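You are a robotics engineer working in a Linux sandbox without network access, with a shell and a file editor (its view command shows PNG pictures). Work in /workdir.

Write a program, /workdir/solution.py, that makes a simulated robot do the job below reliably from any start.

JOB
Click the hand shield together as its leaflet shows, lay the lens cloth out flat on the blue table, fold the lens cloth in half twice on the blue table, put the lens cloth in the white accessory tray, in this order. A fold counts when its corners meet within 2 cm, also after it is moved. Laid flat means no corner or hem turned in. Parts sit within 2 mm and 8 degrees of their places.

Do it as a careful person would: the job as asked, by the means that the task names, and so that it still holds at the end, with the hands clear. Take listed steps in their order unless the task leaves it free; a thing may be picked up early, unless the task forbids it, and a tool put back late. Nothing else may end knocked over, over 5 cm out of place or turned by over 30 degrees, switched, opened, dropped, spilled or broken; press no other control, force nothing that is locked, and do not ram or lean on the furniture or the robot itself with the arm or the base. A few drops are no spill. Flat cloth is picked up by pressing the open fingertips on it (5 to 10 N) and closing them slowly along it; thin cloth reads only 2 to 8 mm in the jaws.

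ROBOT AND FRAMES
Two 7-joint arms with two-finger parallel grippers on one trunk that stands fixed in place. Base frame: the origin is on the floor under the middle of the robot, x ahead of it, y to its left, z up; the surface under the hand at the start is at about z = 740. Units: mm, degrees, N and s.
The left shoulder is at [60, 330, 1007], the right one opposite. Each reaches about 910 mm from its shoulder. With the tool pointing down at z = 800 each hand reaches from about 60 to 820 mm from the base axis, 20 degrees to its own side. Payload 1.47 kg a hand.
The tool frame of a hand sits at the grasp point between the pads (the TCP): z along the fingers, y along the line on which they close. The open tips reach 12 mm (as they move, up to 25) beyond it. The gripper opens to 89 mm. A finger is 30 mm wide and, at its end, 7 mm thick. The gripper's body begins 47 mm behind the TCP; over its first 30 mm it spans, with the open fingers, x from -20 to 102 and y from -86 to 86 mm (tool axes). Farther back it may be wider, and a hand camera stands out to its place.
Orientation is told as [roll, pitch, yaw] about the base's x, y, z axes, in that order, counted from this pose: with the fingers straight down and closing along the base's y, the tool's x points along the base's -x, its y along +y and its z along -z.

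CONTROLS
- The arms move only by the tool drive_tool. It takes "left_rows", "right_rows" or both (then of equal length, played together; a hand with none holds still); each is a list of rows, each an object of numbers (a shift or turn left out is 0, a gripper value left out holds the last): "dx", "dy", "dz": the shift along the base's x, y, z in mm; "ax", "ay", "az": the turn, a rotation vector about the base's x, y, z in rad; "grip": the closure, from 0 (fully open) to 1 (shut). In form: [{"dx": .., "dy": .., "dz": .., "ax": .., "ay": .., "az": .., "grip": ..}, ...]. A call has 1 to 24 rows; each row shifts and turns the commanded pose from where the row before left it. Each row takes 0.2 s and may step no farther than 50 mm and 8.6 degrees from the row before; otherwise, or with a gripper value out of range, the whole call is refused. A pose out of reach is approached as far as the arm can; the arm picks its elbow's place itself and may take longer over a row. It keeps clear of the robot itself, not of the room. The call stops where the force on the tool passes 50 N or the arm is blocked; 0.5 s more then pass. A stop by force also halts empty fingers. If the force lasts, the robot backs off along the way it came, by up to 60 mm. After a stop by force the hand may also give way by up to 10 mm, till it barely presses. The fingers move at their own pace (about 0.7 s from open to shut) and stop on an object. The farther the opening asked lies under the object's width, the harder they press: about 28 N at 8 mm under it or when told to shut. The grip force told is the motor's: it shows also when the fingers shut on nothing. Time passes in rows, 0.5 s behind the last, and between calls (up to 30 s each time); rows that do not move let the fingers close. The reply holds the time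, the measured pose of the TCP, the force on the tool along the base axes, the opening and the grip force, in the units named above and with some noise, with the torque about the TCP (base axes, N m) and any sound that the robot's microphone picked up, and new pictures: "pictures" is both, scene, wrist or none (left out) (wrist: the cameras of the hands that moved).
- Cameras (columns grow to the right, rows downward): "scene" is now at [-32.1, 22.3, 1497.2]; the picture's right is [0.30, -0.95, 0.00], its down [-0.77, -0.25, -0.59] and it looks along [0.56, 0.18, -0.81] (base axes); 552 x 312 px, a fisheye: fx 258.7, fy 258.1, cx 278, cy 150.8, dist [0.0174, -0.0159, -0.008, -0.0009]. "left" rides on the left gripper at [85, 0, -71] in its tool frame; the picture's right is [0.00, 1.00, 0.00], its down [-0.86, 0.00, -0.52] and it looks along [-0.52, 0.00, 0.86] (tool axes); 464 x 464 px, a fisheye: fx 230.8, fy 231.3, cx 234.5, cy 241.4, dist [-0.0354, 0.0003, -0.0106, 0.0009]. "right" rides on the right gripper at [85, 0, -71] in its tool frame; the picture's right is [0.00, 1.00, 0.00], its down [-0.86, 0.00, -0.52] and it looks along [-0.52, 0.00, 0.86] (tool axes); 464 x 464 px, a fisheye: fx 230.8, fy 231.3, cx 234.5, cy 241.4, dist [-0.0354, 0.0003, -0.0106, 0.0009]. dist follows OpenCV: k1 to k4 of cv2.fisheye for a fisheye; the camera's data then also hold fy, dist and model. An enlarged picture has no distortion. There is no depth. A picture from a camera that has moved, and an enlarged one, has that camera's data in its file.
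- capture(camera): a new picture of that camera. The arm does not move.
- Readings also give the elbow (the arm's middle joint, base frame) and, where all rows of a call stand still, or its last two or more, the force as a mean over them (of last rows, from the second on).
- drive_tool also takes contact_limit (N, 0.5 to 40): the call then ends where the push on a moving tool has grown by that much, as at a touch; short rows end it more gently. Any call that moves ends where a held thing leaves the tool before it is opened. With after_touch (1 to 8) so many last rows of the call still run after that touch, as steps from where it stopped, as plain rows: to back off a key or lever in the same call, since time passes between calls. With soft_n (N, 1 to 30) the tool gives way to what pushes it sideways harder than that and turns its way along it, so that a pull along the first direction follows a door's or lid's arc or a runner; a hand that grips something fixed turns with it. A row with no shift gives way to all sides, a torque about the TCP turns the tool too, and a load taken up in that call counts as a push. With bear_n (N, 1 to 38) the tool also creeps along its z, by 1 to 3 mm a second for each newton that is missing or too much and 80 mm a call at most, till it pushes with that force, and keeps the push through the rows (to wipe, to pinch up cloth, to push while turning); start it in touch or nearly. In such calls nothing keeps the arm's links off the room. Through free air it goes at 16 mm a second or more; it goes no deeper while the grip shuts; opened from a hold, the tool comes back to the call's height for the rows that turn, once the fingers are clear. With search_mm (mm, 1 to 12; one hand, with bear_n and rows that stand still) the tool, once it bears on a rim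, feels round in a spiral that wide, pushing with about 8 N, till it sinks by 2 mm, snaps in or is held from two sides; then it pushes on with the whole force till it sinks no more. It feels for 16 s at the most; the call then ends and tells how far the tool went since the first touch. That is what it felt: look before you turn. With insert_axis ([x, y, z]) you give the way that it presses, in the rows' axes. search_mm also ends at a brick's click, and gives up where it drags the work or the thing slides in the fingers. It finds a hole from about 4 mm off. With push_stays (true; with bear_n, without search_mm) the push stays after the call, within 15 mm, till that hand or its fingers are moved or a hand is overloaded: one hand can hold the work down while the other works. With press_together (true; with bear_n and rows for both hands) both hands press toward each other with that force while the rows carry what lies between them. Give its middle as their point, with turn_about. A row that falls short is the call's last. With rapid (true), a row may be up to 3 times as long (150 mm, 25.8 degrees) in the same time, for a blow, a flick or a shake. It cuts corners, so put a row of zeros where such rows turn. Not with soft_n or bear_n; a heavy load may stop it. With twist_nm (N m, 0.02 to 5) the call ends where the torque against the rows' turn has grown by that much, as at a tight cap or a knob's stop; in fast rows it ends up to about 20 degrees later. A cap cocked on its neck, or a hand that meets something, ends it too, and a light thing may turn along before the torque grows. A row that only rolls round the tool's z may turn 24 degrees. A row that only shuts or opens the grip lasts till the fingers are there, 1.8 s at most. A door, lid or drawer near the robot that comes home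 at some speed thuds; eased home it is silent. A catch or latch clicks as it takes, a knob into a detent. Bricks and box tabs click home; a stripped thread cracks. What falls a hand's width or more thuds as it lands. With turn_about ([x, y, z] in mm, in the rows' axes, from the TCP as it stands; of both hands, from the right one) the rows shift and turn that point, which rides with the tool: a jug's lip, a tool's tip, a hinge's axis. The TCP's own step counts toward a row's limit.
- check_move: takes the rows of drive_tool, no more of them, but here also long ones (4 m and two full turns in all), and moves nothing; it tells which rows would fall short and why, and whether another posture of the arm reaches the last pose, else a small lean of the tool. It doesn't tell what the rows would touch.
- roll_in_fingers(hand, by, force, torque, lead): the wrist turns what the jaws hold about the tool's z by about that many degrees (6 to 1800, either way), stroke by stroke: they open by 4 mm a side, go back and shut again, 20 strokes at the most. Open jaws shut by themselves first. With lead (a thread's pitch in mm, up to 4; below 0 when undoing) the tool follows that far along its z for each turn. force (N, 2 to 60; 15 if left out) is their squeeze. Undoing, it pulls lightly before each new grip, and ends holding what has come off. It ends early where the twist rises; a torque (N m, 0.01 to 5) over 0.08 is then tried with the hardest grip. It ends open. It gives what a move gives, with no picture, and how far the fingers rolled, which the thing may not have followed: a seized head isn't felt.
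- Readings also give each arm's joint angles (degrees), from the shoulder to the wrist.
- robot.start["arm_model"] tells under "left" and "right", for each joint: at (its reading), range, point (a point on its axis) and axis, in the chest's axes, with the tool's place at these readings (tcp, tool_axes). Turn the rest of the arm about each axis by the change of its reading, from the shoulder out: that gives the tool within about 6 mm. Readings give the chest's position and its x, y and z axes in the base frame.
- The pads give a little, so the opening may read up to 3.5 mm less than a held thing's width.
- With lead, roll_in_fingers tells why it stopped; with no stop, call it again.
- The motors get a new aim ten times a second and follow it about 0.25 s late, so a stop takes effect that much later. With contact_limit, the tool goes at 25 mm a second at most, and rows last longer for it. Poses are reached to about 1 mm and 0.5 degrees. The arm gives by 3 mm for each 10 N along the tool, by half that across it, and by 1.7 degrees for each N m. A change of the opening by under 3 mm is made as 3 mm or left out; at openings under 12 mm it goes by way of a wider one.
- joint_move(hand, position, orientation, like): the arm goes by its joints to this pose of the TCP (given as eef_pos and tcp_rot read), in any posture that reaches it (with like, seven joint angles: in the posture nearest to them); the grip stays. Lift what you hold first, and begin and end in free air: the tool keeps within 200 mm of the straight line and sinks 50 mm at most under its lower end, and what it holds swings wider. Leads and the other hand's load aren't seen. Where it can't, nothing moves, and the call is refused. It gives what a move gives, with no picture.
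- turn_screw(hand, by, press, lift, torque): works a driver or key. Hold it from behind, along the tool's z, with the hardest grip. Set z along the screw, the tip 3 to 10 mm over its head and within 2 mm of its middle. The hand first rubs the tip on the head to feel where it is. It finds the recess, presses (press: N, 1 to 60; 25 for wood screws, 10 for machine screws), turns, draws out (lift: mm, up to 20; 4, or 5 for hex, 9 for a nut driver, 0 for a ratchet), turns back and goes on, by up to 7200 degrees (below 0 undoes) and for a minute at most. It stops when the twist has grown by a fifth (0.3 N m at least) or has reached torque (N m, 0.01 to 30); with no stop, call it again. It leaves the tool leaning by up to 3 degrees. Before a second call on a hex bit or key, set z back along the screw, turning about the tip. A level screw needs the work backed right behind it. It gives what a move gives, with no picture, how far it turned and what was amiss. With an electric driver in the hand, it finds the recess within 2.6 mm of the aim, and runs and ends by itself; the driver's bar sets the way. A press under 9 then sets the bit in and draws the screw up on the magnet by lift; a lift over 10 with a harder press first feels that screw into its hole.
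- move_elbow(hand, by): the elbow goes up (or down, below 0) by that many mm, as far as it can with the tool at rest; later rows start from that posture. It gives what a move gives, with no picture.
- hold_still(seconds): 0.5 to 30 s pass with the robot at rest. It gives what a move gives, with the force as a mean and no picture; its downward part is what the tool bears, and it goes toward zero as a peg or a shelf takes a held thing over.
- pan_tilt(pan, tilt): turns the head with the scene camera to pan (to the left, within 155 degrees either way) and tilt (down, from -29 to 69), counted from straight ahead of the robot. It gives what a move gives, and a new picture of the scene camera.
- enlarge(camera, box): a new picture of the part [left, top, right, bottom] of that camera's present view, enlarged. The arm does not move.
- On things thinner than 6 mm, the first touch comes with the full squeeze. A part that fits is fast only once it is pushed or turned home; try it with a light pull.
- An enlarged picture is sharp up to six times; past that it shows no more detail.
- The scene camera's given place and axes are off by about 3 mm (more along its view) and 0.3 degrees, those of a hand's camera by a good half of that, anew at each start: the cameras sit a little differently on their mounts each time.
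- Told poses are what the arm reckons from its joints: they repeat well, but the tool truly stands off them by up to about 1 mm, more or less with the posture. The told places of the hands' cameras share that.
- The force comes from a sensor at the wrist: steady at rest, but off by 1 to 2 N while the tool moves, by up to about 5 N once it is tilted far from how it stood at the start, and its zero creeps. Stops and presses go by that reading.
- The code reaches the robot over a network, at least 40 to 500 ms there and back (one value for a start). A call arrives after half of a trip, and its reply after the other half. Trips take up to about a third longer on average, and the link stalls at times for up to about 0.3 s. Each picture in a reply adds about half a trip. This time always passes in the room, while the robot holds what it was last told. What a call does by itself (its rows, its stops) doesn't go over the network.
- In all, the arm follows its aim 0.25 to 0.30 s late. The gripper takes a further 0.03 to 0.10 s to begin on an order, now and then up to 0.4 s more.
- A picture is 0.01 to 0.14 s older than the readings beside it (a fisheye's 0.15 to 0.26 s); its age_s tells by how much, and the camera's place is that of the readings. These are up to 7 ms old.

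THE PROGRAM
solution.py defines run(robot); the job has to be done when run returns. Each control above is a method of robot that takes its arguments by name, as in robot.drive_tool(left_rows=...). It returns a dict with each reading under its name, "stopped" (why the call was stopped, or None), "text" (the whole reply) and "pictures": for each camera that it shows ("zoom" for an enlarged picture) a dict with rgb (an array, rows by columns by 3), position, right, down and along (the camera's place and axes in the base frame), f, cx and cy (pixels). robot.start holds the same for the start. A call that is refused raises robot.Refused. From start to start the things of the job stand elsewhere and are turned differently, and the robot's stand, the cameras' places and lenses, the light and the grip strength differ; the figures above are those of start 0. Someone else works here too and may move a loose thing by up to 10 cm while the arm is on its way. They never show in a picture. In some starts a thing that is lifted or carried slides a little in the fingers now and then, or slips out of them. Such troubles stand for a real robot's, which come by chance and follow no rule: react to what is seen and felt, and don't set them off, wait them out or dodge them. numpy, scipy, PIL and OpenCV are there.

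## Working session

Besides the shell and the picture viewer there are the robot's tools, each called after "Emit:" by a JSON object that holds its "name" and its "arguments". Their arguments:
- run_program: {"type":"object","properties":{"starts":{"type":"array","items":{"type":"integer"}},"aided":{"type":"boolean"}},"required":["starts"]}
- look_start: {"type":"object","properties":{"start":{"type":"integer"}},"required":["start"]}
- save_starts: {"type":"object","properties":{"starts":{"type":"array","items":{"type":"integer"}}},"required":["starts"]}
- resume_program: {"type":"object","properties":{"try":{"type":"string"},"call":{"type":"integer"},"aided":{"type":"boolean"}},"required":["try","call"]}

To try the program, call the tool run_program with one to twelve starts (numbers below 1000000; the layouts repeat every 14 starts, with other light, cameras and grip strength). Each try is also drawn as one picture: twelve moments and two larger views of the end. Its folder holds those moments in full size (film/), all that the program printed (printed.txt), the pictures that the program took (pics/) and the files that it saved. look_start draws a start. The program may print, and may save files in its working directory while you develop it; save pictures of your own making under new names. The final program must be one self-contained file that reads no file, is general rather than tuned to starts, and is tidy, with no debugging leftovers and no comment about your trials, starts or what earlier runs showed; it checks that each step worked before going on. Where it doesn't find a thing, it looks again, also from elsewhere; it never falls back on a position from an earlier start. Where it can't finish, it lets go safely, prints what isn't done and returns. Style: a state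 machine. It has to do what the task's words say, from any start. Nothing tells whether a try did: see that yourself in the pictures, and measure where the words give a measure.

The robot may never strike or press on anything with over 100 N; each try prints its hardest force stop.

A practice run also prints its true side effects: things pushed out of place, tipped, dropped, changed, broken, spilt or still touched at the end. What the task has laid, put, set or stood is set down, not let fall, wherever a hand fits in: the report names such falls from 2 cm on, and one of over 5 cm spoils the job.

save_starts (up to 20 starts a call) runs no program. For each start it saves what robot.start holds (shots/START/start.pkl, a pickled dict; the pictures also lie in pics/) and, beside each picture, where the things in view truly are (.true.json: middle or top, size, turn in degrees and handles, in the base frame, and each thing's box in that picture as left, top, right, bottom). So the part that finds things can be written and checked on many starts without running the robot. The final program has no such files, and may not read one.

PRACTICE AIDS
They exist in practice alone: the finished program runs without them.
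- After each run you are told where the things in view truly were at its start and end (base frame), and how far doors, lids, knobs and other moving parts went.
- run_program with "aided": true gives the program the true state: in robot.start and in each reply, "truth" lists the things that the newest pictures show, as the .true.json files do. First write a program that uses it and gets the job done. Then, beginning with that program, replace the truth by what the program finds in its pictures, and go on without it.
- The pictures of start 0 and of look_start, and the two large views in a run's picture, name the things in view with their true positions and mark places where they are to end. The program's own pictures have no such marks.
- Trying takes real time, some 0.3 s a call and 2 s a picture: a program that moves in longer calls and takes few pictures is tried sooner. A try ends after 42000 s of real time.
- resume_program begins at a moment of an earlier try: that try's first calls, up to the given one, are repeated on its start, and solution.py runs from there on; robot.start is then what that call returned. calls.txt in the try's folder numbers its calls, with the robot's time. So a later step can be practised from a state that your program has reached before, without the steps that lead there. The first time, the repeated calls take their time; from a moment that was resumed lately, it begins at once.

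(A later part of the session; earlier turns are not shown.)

```bash
cd /workdir/dev; wc -l core.py vis.py asm.py cloth0.py tray.py cloth.py top.py dbg.py e25.py; cat cloth0.py
```

```text
   414 core.py
   245 vis.py
   403 asm.py
   271 cloth0.py
    94 tray.py
   354 cloth.py
   215 top.py
   109 dbg.py
    49 e25.py
  2154 total
# ---------------------------------------------------------------- seeing the cloth

SIDE = 300.0


def yellow(rgb):
    r, g, b = shades(rgb)
    return (g - b > 0.16 * g + 4) & (g > 0.7 * r) & (r > 0.95 * g) & ((g - b > 0.36 * g) | (r > 245))


def across(way):
    """A quarter turn to the right."""
    return np.array([way[1], -way[0]])


class Shape:
    """The cloth's outline in a plan."""

    def __init__(self, plan, allowed=True, glare=6.0):
        self.plan = plan
        r, g, b = shades(plan.rgb)
        washed_out = (r - b > -8) & (np.minimum(r, g) > max(205, 0.94 * np.percentile(g, 98))) & (glare > 10)
        sure = biggest(ndimage.binary_opening((yellow(plan.rgb) | washed_out) & plan.seen & allowed, iterations=2))
        pale = (((r - b > 4) & (g > 0.7 * r)) | (np.minimum(r, g) > 248)) & plan.seen & allowed
        self.mask = ndimage.binary_fill_holes(ndimage.binary_dilation(sure, iterations=int(glare / plan.step), mask=pale | sure))
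        self.area = self.mask.sum() * plan.step ** 2
        if self.area < 200:
            raise Trouble("the cloth is not in view")
        contours = cv2.findContours(self.mask.astype(np.uint8), cv2.RETR_EXTERNAL, cv2.CHAIN_APPROX_NONE)[0]
        self.outline = plan.place(max(contours, key=len)[:, 0])
        self.middle = self.centre_of(self.mask)

    def centre_of(self, mask):
        return np.array([self.plan.x[mask].mean(), self.plan.y[mask].mean()])

    def within(self, point, radius):
        return self.mask & (np.hypot(self.plan.x - point[0], self.plan.y - point[1]) < radius)

    def extreme(self, way, near=(0, 0), radius=np.inf):
        """The point of the outline that lies farthest along a way."""
        distance = np.linalg.norm(self.outline - near, axis=1)
        points = self.outline[distance <= max(radius, distance.min() + 10)]
        return points[np.argmax(points @ way)]

    def inward(self, tip):
        return unit(self.centre_of(self.within(tip, 45)) - tip)

    def gap(self, point):
        """How far a point lies outside the cloth."""
        return max(0.0, -cv2.pointPolygonTest(self.outline.astype(np.float32), tuple(map(float, point)), True))

    def rectangle(self):
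        """The corners of the rectangle on which the sides lie: near right, near left, far left, far right."""
        slant = wrap(cv2.minAreaRect(self.outline.astype(np.float32))[2], 90)
        for _ in range(3):
            axes = np.array([heading(slant), heading(slant + 90)])
            local = (self.outline - self.middle) @ axes.T
            ends, turns, weights = np.zeros((2, 2)), [], []
            for k, j in np.ndindex(2, 2):
                along, out = local[:, 1 - k], local[:, k]
                side = (np.abs(along) < 0.7 * np.abs(along).max()) & ((2 * j - 1) * out > 0.5 * ((2 * j - 1) * out).max())
                if side.sum() < 10:
                    raise Trouble("the cloth has no four sides")
                ends[k, j] = np.median(out[side])
                turns.append(np.polyfit(along[side], out[side], 1)[0] * (2 * k - 1))
                weights.append(float(side.sum()) ** 2)
            slant += math.degrees(np.average(turns, weights=weights))
        return np.array([self.middle + [ends[0, i], ends[1, j]] @ axes for i, j in ((0, 0), (0, 1), (1, 1), (1, 0))])

    def misfit(self, corners):
        """How far the cloth stays short of a rectangle's corners and sides, and how far it sticks out of it."""
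        sides = [self.gap(a + s * (b - a)) for a, b in zip(corners, np.roll(corners, 1, 0)) for s in np.linspace(0.15, 0.85, 12)]
        out = -min(cv2.pointPolygonTest(corners.astype(np.float32), tuple(map(float, p)), True) for p in self.outline[::3])
        return max(self.gap(corner) for corner in corners), max(sides), out

    def middles(self, corners):
        """The points of the right and the left side that lie halfway between the near and the far hem."""
        axes = np.array([unit(corners[3] - corners[0]), unit(corners[1] - corners[0])])
        ahead, aside = axes @ (self.outline - corners[0]).T
        depth, width, _ = measures(corners)
        points = []
        for inside in (aside, width - aside):
            lane = np.abs(inside - 30) < 15
            half = (np.median(ahead[lane & (ahead < depth / 2)]) + np.median(ahead[lane & (ahead > depth / 2)])) / 2
            points.append(corners[0] + [half, np.median(aside[(np.abs(ahead - half) < 25) & (inside < 40)])] @ axes)
        return points

    def foothold(self, target, opening, yaw, lean, allowed):
        """The place nearest to the target at which the low edges of both fingertips stand on the cloth."""
        plan = self.plan
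        reach = int((opening / 2 + 16) / plan.step)
        grid = np.moveaxis(np.mgrid[-reach:reach + 1, -reach:reach + 1], 0, 2) * plan.step
        ahead, aside = grid @ heading(yaw - 180) * np.sign(lean), grid @ heading(yaw + 90)
        cost = np.where(self.mask & allowed, np.hypot(plan.x - target[0], plan.y - target[1]), np.inf)
        for finger in (aside - opening / 2, -aside - opening / 2):
            sole = ((ahead >= -2) & (ahead <= 6) & (finger >= -2) & (finger <= 7)).astype(np.float32)
            cover = cv2.filter2D(self.mask.astype(np.float32), -1, sole / sole.sum(), borderType=cv2.BORDER_CONSTANT)
            cost += 90 * np.maximum(0.92 - cover, 0)
        cell = np.unravel_index(cost.argmin(), cost.shape)
        if np.isinf(cost[cell]):
            raise Trouble("the fingertips find no room on the cloth")
        return np.array([plan.x[cell], plan.y[cell]])


def measures(corners):
    """A rectangle's depth, width and slant."""
    return length(corners[3] - corners[0]), length(corners[1] - corners[0]), bearing(corners[3] - corners[0])


def hem_near(pic, point, outward):
    """Where a close picture shows the hem that passes near a point."""
    outs, asides = np.arange(-14, 14, 0.2), np.arange(-16, 17.0)
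    spots = at(point, TABLE + 1.5) + outs[:, None, None] * at(outward, 0) + asides[:, None] * at(across(outward), 0)
    r, _, b = (shade.reshape(spots.shape[:2]) for shade in colours(pic, spots.reshape(-1, 3)))
    fall = -ndimage.gaussian_filter1d(r - b, 2, axis=0, order=1)
    out = np.median(outs[fall.argmax(0)])
    return point + out * outward if np.median(fall.max(0)) > 3 and abs(out) < 9 else point


# ---------------------------------------------------------------- handling cloth

TIP = 25.0
WRIST_REACH = 622.0


def stance(tip, yaw, lean=0.0, toward=0.0):
    """How a hand stands: the middle of its fingertips, its yaw, and its lean as a vector."""
    return np.r_[tip, yaw, lean * heading(toward)]


def shifted(place, dx=0.0, dy=0.0, dz=0.0):
    return place + [dx, dy, dz, 0, 0, 0]


def axes_at(place):
    return tool(place[3], length(place[4:]), bearing(place[4:]))


def azimuth(arm, point):
    return bearing(np.asarray(point[:2]) - arm.model.shoulder[:2])


def wrist_distance(arm, tip, along):
    flange = tip - 272 * along - arm.model.shoulder
    return length(flange - 76 * unit(flange - along * (flange @ along)))


def pose_at(arm, place):
    """The tool's position and axes for a stance, leant outward as far as the reach asks for."""
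    best = None
    for extra in range(70):
        axes = axes_at(place + np.r_[0, 0, 0, 0, extra * heading(azimuth(arm, place))])
        distance = wrist_distance(arm, place[:3], axes[:, 2])
        if best is None or distance < best[0] - 0.3:
            best = distance, axes
        if distance <= WRIST_REACH:
            break
    return place[:3] - TIP * best[1][:, 2], best[1]


def tip_of(arm):
    return arm.aim + TIP * arm.aim_axes[:, 2]


def stance_from(tip, axes, yaw):
    """The stance with these axes, its yaw told within half a turn of this one."""
    lean, toward = math.degrees(math.acos(min(1, -axes[2, 2]))), bearing(axes[:, 2])
    upright = turn(at(heading(toward - 90), 0), -lean) @ axes[:, 0]
    return stance(tip, yaw + wrap(bearing(upright) + 180 - yaw), lean, toward)


def stance_of(arm, yaw=230.0):
    return stance_from(tip_of(arm), arm.aim_axes, yaw)


def footing(arm, contact, yaw, lean):
    """The stance in which the low edge of the fingertips stands on the contact. A positive lean raises the camera."""
    def leant(by):
        return stance(at(contact, TABLE) + 14 * np.sign(by) * tool(yaw, by, yaw - 180)[:, 0], yaw, by, yaw - 180)

    while 0 < lean < 48 and wrist_distance(arm, leant(lean)[:3], axes_at(leant(lean))[:, 2]) > WRIST_REACH - 1:
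        lean += 1
    return leant(lean)


def follow(paths, speed=220.0, opening=None, **options):
    """Take each hand through its stances, the hands in step."""
    plan = {arm: [] for arm in paths}
    last = {arm: stance_of(arm, path[0][3]) for arm, path in paths.items()}
    for goals in zip(*paths.values()):
        legs = {arm: goal - last[arm] for arm, goal in zip(paths, goals)}
        count = max(math.ceil(max(length(leg[:3]) / (0.2 * speed), length(leg[3:]) / 7.8, 1)) for leg in legs.values())
        for share in np.arange(1, count + 1) / count:
            poses = {arm: pose_at(arm, last[arm] + share * leg) for arm, leg in legs.items()}
            parts = max(math.ceil(max(length(position - arm.aim) / 49.5, length(rotvec(axes @ arm.aim_axes.T)) / 0.148, 1))
                        for arm, (position, axes) in poses.items())
            for arm, pose in poses.items():
                plan[arm] += arm.rows(*pose, opening, count=parts)
        last = dict(zip(paths, goals))
    return next(iter(paths)).rig.drive(plan, **options)


def poised(place, opening, height=4.0):
    """The stance that holds the opened fingertips so high over their place; they shorten as they open."""
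    short = TIP - np.interp(opening, [0, 28, 51, 63, 75, 88], [24.7, 25.2, 22.9, 20.6, 17.6, 12.6])
    return shifted(place, *(short * axes_at(place)[:, 2] + height * UP))


def press(arms, force, rows=3 * [{}]):
    """Bear down on the table while the rows play."""
    arms[0].rig.drive({arm: rows for arm in arms}, bear_n=force, insert_axis=[0, 0, -1])


def reaches(arm, point):
    """Whether the hand can stand on a point of the table."""
    place = footing(arm, point, 180 + azimuth(arm, point), 47)
    return wrist_distance(arm, place[:3], axes_at(place)[:, 2]) <= WRIST_REACH + 3


def has_cloth(arm):
    return 0.25 < arm.opening < 20 and arm.reading("grasp_force") > 1


def settle(places, opening):
    """Bring the opened fingertips down to just over their places."""
    follow({arm: [poised(place, opening, 28), poised(place, opening)] for arm, place in places.items()}, opening=opening)


def shut(arms):
    arms[0].rig.drive({arm: [{"grip": 1.0}, {}] for arm in arms})


def pinch(places, opening):
    """Press the open fingertips on the cloth, close them along it and lift a little: the hands that have got too little."""
    arms = list(places)
    settle(places, opening)
    press(arms, 8)
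    with suppress(Slip):
        shut(arms)
        arms[0].rig.drive({arm: arm.rows(arm.aim + 12 * UP, count=2) for arm in arms})
    for arm in arms:
        arm.sync()
    return [arm for arm in arms if arm.opening < 1.2]


def rub(arm, place, opening, shift, spin=0.0):
    """Press lightly on the cloth with open fingers, and move what they stand on."""
    follow({arm: [shifted(place, dz=60)]}, opening=opening)
    settle({arm: place}, opening)
    press([arm], 3)
    press([arm], 3, arm.rows(arm.aim + at(shift, 0), turn(UP, spin) @ arm.aim_axes, speed=90 if length(shift) > 20 else 25) + STILL[:1])
    arm.move(arm.aim + 35 * UP)


def let_go(arms, opening=26.0):
    """Open a little, draw the fingers off along themselves and rise."""
    arms[0].rig.drive({arm: arm.rows(opening=opening) + [{}] + arm.rows(arm.aim - 30 * arm.aim_axes[:, 2], speed=80)
                       + arm.rows(arm.aim + 40 * UP) for arm in arms})


def look_over(arm, point, height):
    """Hold the hand's camera high over a point."""
    for lean in (6, 12, 20, 28, 36):
        axes = tool(180, lean, 0)
        position = at(point, TABLE + height) - axes @ CAMERA_IN_TOOL + [0.7 * height * math.tan(math.radians(8 - lean)), 0, 0]
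        if wrist_distance(arm, position + TIP * axes[:, 2], axes[:, 2]) <= WRIST_REACH:
            break
    arm.travel(position, axes)
    return arm.look()
```

```bash
cd /workdir/dev; cat cloth.py
```

```text
# ---------------------------------------------------------------- the lens cloth

class Cloth:
    """Spreading the lens cloth, folding it and drawing it into the tray."""

    def __init__(self, rig, zone, tray):
        self.rig, self.zone, self.tray, self.left, self.right = rig, zone, tray, rig.left, rig.right
        self.outward = azimuth(self.right, zone(60, 60))
        self.shape, self.corners, self.slack = None, None, 0

    # ---- looking

    def clear_right(self):
        """Take the right hand out of the picture and out of the left arm's way."""
        now, zone = stance_of(self.right), self.zone
        if now[1] > zone(0, -200)[1] or now[2] < TABLE + 200:
            follow({self.right: [shifted(now, dy=-25, dz=max(0, TABLE + 115 - now[2])), stance(zone(10, -150, 150), now[3], 15, 90)]})
            self.right.travel(*pose_at(self.right, stance(zone(10, -230, 250), 225)))

    def survey(self):
        """Find the cloth's outline from high up, and the rectangle that it fills, if there is one."""
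        for u, v in ((170, 195), (130, 420), (120, 60)):
            plan = Plan(look_over(self.left, self.zone(u, v), 350), self.zone(u, v), 235, TABLE + 2)
            with suppress(Trouble):
                self.shape = Shape(plan, (plan.y > self.zone(0, -25)[1]) & (plan.x > self.zone(-25, 0)[0]))
                if self.shape.area > 5000:
                    break
        else:
            raise Trouble("the cloth is not in sight")
        self.corners = None
        with suppress(Trouble):
            corners = self.shape.rectangle()
            if abs(self.shape.area / np.prod(measures(corners)[:2]) - 1) < 0.13:
                self.corners = corners

    def see(self, arm, point, half):
        """The cloth round a point, as this hand's camera shows it from nearby."""
        arm.drive(STILL[:1])
        close = half < 80
        plan = Plan(arm.look(square(point, half, TABLE) if close else None), point, half + 10, TABLE + 2, 0.5 if close else 1.0)
        free = (plan.y > self.zone(0, 3)[1]) & (plan.x > self.zone(-12, 0)[0]) & (self.tray.distance(np.dstack([plan.x, plan.y])) > 0)
        return Shape(plan, free if close else plan.y > self.zone(0, 3)[1], 20 if close else 6)

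    def fills(self, depths, widths, slack):
        """Whether the cloth fills a rectangle with sides in these ranges."""
        if self.corners is None:
            return False
        depth, width, _ = measures(self.corners)
        return depths[0] <= depth <= depths[1] and widths[0] <= width <= widths[1] and np.less(self.shape.misfit(self.corners), slack).all()

    @property
    def overhangs(self):
        return self.shape.outline[:, 0].min() < self.zone(-3, 0)[0]

    @property
    def spread_out(self):
        return self.shape.area > 0.5 * SIDE ** 2 and self.fills((170, 320), (215, 320), 50)

    @property
    def flat(self):
        slack = self.slack
        return self.fills((293 - slack, 305), (288 - slack, 303), (9 + slack, 7 + slack / 2, 7 + slack / 2)) and not self.overhangs

    @property
    def halved(self):
        return self.fills((289, 304), (140, 154), (14, 10, 10))

    @property
    def quartered(self):
        return self.fills((135, 172), (135, 172), 22)

    @property
    def side_turned_in(self):
        return not self.fills((225, 320), (280, 308), (30, 20, 20))

    @property
    def placed(self):
        """Whether the spread cloth lies where both hands can work on it."""
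        corners = self.corners
        grasp = (corners[0] + corners[3]) / 2 + [0, 14] if self.flat else corners[0] + 16
        return (not self.overhangs and reaches(self.right, grasp) and abs(measures(corners)[2]) < 18
                and (corners > self.zone(0, 12)).all() and (corners < self.zone(350, 385)).all())

    @property
    def stowed(self):
        pic = self.tray.find()
        self.shape = Shape(Plan(pic, self.tray.pose.origin, 200, TABLE + 8), glare=2)
        self.corners = self.shape.rectangle()
        return self.quartered and self.tray.distance(self.shape.outline).max() < 0

    # ---- holding

    @property
    def span(self):
        return length(tip_of(self.left) - tip_of(self.right))

    def check_hold(self, arms):
        if not all(map(has_cloth, arms)):
            raise Slip("the cloth has slipped from the fingers")

    def both(self, pairs, speed=220.0):
        """Take the right and the left hand through pairs of stances."""
        follow({self.right: [pair[0] for pair in pairs], self.left: [pair[1] for pair in pairs]}, speed)

    def lifted(self, by):
        return [shifted(stance_of(arm), dz=by) for arm in (self.right, self.left)]

    def foothold(self, arm, shape, target, opening, yaw, lean):
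        """The stance for a pinch near a target, with the fingers clear of the front edge, the board and the tray."""
        places = np.dstack([shape.plan.x, shape.plan.y])
        soles = np.array([places + side * (opening / 2 + 8) * heading(yaw + 90) for side in (-1, 0, 1)])
        soles = np.concatenate([soles, soles + 30 * np.sign(lean) * heading(yaw - 180)])
        rim = self.tray.distance(soles)
        room = (soles[:3, ..., 0].min(0) > self.zone(4, 0)[0]) & (soles[..., 1].min(0) > self.zone(0, 11)[1])
        room &= (rim.min(0) > 10) | (rim.max(0) < -14)
        return footing(arm, shape.foothold(target, opening, yaw, lean, room), yaw, lean)

    def take_corners(self, goals):
        """Pinch corners after a closer look. Goals tell for each hand the corner, the way into the cloth, its yaw and its lean."""
        for opening in (41, 48, 56):
            follow({arm: [shifted(footing(arm, tip + 25 * inward, yaw, lean), dz=95)] for arm, (tip, inward, yaw, lean) in goals.items()},
                   opening=opening)
            places = {}
            for arm, (tip, inward, yaw, lean) in goals.items():
                shape = self.see(arm, tip + 15 * inward, 60)
                tip = shape.extreme(-inward, tip, 40)
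                places[arm], goals[arm] = self.foothold(arm, shape, tip, opening, yaw, lean), (tip, shape.inward(tip), yaw, lean)
            goals = {arm: goals[arm] for arm in pinch(places, opening)}
            if not goals:
                return
        raise Trouble("the fingers have not caught the corner")

    def corner(self, way):
        """The outline's corner toward a bearing, and the way into the cloth from there."""
        tip = self.shape.extreme(heading(way))
        return tip, self.shape.inward(tip)

    def set_down(self):
        """Bring what the hands hold over the table, let go of it and take the right hand away."""
        held = {arm: stance_of(arm) for arm in self.rig.arms if has_cloth(arm)}
        if held:
            ahead = max(0, self.zone(270, 0)[0] - max(place[0] for place in held.values()))
            follow({arm: [shifted(place, dz=max(0, TABLE + 50 - place[2])), shifted(place, ahead, dz=TABLE + 48 - place[2])]
                    for arm, place in held.items()}, 170)
        low = [arm for arm in self.rig.arms if tip_of(arm)[2] < TABLE + 80]
        if low:
            let_go(low, 45)
        self.clear_right()

    # ---- spreading

    def pair(self, u, v, height, span, lean, yaws=(0, 180)):
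        """The stances of the two hands with a hem between them along the front edge."""
        lean = min(lean, np.interp(self.zone.origin[0], [325, 365], [45, 27]))  # close to the trunk, it keeps the arms apart
        return (stance(self.zone(u, v, height), 180 + self.outward + yaws[0], lean, self.outward),
                stance(self.zone(u, v + span, height), yaws[1]))

    def stretch(self):
        """Move the left hand away from the right until the hem between them is taut."""
        left = self.left
        self.check_hold(self.rig.arms)
        taut = left.move(left.aim + [0, max(262 - self.span, 1), 0], speed=60, contact_limit=3.0)["stopped"]
        return self.span - (6 if taut else 0)

    def comb(self, taut=True, yaws=(0, 180), far=290):
        """Hang the cloth beyond the front edge and draw it over that edge, which opens what is turned in."""
        span = np.clip(self.span - 8, 175, 255 if taut else 320)
        self.both([self.pair(20, 55, 290, span, 42, yaws), self.pair(-48, 55, 285, span, 45, yaws)])
        span = self.stretch() if taut else span
        self.both([self.pair(*step, span, lean, yaws) for *step, lean in ((-48, 50, 100, 42), (0, 45, 58, 30), (far, 40, 48, 25))], 170)
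        self.check_hold(self.rig.arms)
        return span

    def loose_end(self, other, toward):
        """The stance for a pinch at the cloth's outermost end, at the one across from it, or at the one toward a bearing."""
        shape, zone = self.shape, self.zone
        out = shape.outline - shape.middle
        reach = np.linalg.norm(out, axis=1) - np.maximum(shape.outline[:, 0] - zone(275, 0)[0], 0)
        if other:
            reach[out @ out[reach.argmax()] > 0] = 0
        tip = shape.outline[reach.argmax()] if toward is None else shape.extreme(heading(toward))
        if shape.area > 0.57 * SIDE ** 2:  # held at a corner, it would hang with two corners together
            tip = shape.extreme(across(unit(shape.middle - tip)), tip, 85)
        places = [self.foothold(self.left, shape, tip, 42, yaw, lean) for yaw in range(120, 300, 30) for lean in (8, -8)]
        return min(places, key=lambda place: length(place[:2] - tip) + max(0, place[0] + 105 * heading(place[3] - 180)[0] - zone(370, 0)[0]))

    def trail(self, other, toward):
        """Lift the cloth by a loose end and draw it over the front edge, so that a corner comes last."""
        left, zone, place = self.left, self.zone, self.loose_end(other, toward)
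        follow({left: [shifted(place, dz=110)]}, opening=42)
        if pinch({left: place}, 42):
            raise Trouble("the fingers have not caught the cloth")
        follow({left: [shifted(place, dz=220)] + [stance(zone(*step), 180) for step in (
            (0, 70, 400), (-60, 30, 380), (-60, 25, 140), (0, 25, 60), (195, 90, 60))]})
        self.check_hold([left])

    def take_tail(self):
        """Draw the trailing cloth on until its last corner lies on the table, and take that with the right hand."""
        left, right, zone = self.left, self.right, self.zone
        follow({right: [stance(zone(*step), 180 + self.outward, 35, self.outward) for step in ((-10, -100, 150), (0, 15, 115))]}, opening=45)
        for _ in range(7):
            shape = self.see(right, zone(80, 95), 120)
            tip = shape.outline[np.argmax(np.linalg.norm(shape.outline - tip_of(left)[:2], axis=1))]
            short = shape.outline[:, 0].min() < zone(14, 0)[0]
            if not short and tip[1] > zone(0, 30)[1]:
                break
            step = at(28 * heading(25 if short else 70), 36 if short else 0)
            follow({left: [shifted(stance_of(left), *step)]}, 120)
        self.check_hold([left])
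        distance, height = length(tip - tip_of(left)[:2]), tip_of(left)[2] - TABLE
        if distance < 145 or distance + 0.75 * height < 235 or not reaches(right, tip + 18 * shape.inward(tip)):
            raise Trouble("no corner trails within reach")
        self.take_corners({right: (tip, shape.inward(tip), 180 + self.outward, 25)})
        if right.opening > 2.65:
            raise Trouble("more than one corner trails")

    def take_next_corner(self):
        """Comb the cloth out, and change the left hand over to the corner that then trails."""
        self.both([self.lifted(50)])
        self.comb(taut=False)
        let_go([self.left], 45)
        self.survey()
        tip, inward = self.corner(-165)
        distance = length(tip - tip_of(self.right)[:2])
        if distance < 135:
            raise Trouble("the cloth is still doubled")
        if distance < 195:
            follow({self.right: [shifted(stance_of(self.right), dy=-10, dz=85)]})
        self.take_corners({self.left: (tip, inward, 180 + np.clip(bearing(inward), -60 if distance > 195 else 0, 45), 12)})
        follow({self.left: [shifted(stance_of(self.left), dy=max(0, 200 - distance), dz=30)]})

    def spread(self):
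        """Comb the cloth out from two neighbouring corners and leave it on the table."""
        self.both([self.lifted(50)])
        self.comb()
        self.set_down()

    def lay_back(self, dab):
        """Lift the cloth by its near corners, lay it toward the robot and let them hang over the front edge.

        With dab, the far hem is first laid down the other way round, which opens it where it is turned under.
        """
        slant, yaws = measures(self.corners)[2], (0, 135)
        self.take_corners({self.right: (*self.corner(slant - 135), 180 + self.outward, 20), self.left: (*self.corner(slant + 135), 135, 12)})
        span = self.span - 4
        self.both([self.lifted(40)])
        self.both([self.pair(150, 48, 220, span, 25, yaws), self.pair(235, 48, 315, span, 25, yaws)])
        span = self.stretch()
        if dab:
            self.both([self.pair(*step, span, 25, yaws) for step in ((90, 48, 310), (140, 48, 270), (250, 48, 140))], 150)
            self.rig.drive({self.left: STILL * 4})
        self.both([self.pair(275, 48, 315, span, 25, yaws)])
        self.both([self.pair(*step, span, lean, yaws) for *step, lean in ((220, 48, 280, 25), (0, 52, 58, 33), (-48, 52, 14, 38))], 150)
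        self.rig.drive({arm: arm.rows(opening=45) + STILL[:1] + arm.rows(arm.aim + [-8, 0, 90]) for arm in self.rig.arms})
        self.clear_right()

    def turn_round(self):
        """Lift the cloth by its right side and comb it out from there, which turns it by a quarter."""
        slant = measures(self.corners)[2]
        self.take_corners({self.right: (*self.corner(slant - 135), 170 + self.outward, 20), self.left: (*self.corner(slant - 45), 135, 12)})
        span = self.span - 12
        right = stance(self.zone(30, 50, 250), 190 + self.outward, 40, self.outward)
        self.both([self.lifted(120), (right, stance(right[:3] + at(span * heading(45), 0), 180))])
        self.comb(yaws=(15, 225), far=285)
        self.set_down()

    def slide(self):
        """Slide the spread cloth to the middle of the zone, drawing it on the line that also turns it straight."""
        depth, width, slant = measures(self.corners)
        axes, centre = np.array([heading(slant), heading(slant + 90)]), self.corners.mean(0)
        hidden = max(0, SIDE - 6 - depth) if self.overhangs else 0
        shift = self.zone(22 + depth / 2 + hidden, 36 + width / 2) - centre
        moment = -math.radians(slant) * (0.38 * SIDE) ** 2
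        if length(shift) < abs(moment) / 190:
            shift = abs(moment) / 190 * unit(shift + [10, 0])
        line = centre + np.clip(moment / length(shift), -95, 95) * across(unit(shift)) + np.arange(200.0)[:, None] * unit(shift)
        beyond = np.maximum(np.abs((line - centre) @ axes.T) - [depth / 2 - 28, width / 2 - 50], 0).sum(1)
        contact = line[np.flatnonzero(beyond <= beyond.min())[-1]]
        contact = np.maximum(contact, self.zone(22, 60))
        rub(self.left, stance(at(contact, TABLE), 180 + slant), 70, shift + math.radians(slant) * across(contact - centre), -slant)

    # ---- folding

    def crease(self, grip, u, v, height, way=90.0, pitch=90.0, roll=0.0):
        """The stances of the two hands that hold a crease from this point of the zone along a bearing."""
        span, pitches = grip
        return [stance_from(at(self.zone(u, v) + far * heading(way), TABLE + height + 14 * math.sin(math.radians(abs(lean)))),
                            turn(at(heading(way), 0), roll) @ tool(way + 180, lean, way), way + 180)
                for far, lean in ((0, min(pitch, pitches[0])), (span, pitches[1]))]

    def hang(self, way, v):
        """Lift the crease and draw the two halves over the front edge. Tells the hands' distance and their leans."""
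        held = self.lifted(0)
        grip = length(held[1][:2] - held[0][:2]) - 2, [place[4:] @ heading(way) for place in held]
        self.both([self.lifted(135), self.crease(grip, 60, v, 160), self.crease(grip, -48, v, 155)], 140)
        self.check_hold(self.rig.arms)
        self.both([self.crease(grip, -48, v, 85), self.crease(grip, 15, v, 68)], 110)
        return grip

    def fold_once(self):
        """Lift the cloth by both ends of its middle line, lay the halves on each other and swing them round to the board."""
        right, left = self.right, self.left
        a, b = self.shape.middles(self.corners)
        line, way = unit(b - a), bearing(b - a)
        places = {right: footing(right, a + 14 * line, way + 180, 30), left: footing(left, b - 8 * line, way + 180, -12)}
        follow({arm: [shifted(place, dz=110)] for arm, place in places.items()})
        if pinch(places, 40):
            raise Trouble("the fingers have not caught the cloth")
        grip = self.hang(way, 95)
        self.both([self.crease(grip, *step) for step in (
            (55, 95, 45, 84), (70, 95, 28, 70), (72, 95, 20, 55, 40), (68, 90, 16, 42, 36, 10),
            (60, 83, 14, 30, 30, 18), (50, 68, 12, 17, 20, 22), (42, 48, 10, 7, 12, 22))], 130)
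        let_go(self.rig.arms)
        self.clear_right()

    def fold_again(self):
        """The same with the strip, which is laid straight ahead. Only at the very hem do the fingers catch both layers."""
        right, left = self.right, self.left
        a, b = self.shape.middles(self.corners)
        line, way = unit(b - a), bearing(b - a)
        place, over = footing(right, a + max(14, self.zone(0, 60)[1] - a[1]) * line, way + 180, 47), footing(left, b, way + 180, 3)
        follow({right: 2 * [shifted(place, dz=110)], left: [shifted(over, dz=130), shifted(over, dz=30)]}, opening=40)
        left.drive(STILL[:1])
        hem = hem_near(left.look(square(b, 30, TABLE)), b, line)
        if pinch({right: place, left: footing(left, hem - 5 * line, way + 180, -12)}, 40):
            raise Trouble("the fingers have not caught the cloth")
        grip = self.hang(way, 55)
        self.both([self.crease(grip, 130, 55, 26), self.crease(grip, 178, 55, 11)], 110)
        let_go(self.rig.arms)
        self.clear_right()

    def stow(self, inset=27, opening=46):
        """Draw the folded cloth by its closed corner, which ties all layers, round to the tray and in along its diagonal."""
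        left, zone, tray = self.left, self.zone, self.tray.pose
        way = bearing(self.corners[3] - self.corners[1])
        place = footing(left, self.corners[3] - inset * heading(way), way + 180, -6)
        left.travel(*pose_at(left, shifted(place, dz=90)))
        if pinch({left: place}, opening):
            raise Trouble("the fingers have not caught the cloth")
        entry = heading(tray.yaw + 135)
        start, end = place[:2], tray.origin[:2] + (85 - inset) * entry
        knots = np.array([start, start + 95 * heading(way + 50), zone(305, 150), zone(305, 290), end - 250 * entry, end])
        points = interpolate.BSpline([0, 0, 0, 0, 0.35, 0.6, 1, 1, 1, 1], knots, 3)(np.linspace(0, 1, 33))
        path = []
        for before, point in zip(points, points[1:]):
            way += math.degrees(length(point - before) / 121 * math.sin(math.radians(bearing(point - before) - way)))
            height = np.interp(length(point - end), [0, 110, 190, 260, 330], [18, 36, 50, 50, 24])
            path.append(stance(at(point, TABLE + height), way + 180, 6, way + 180))
        follow({left: path}, 160)
        self.check_hold([left])
        press([left], 3, [{}, {}, {"grip": grip_for(50)}, {}])
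        left.move(left.aim + 80 * UP)
```

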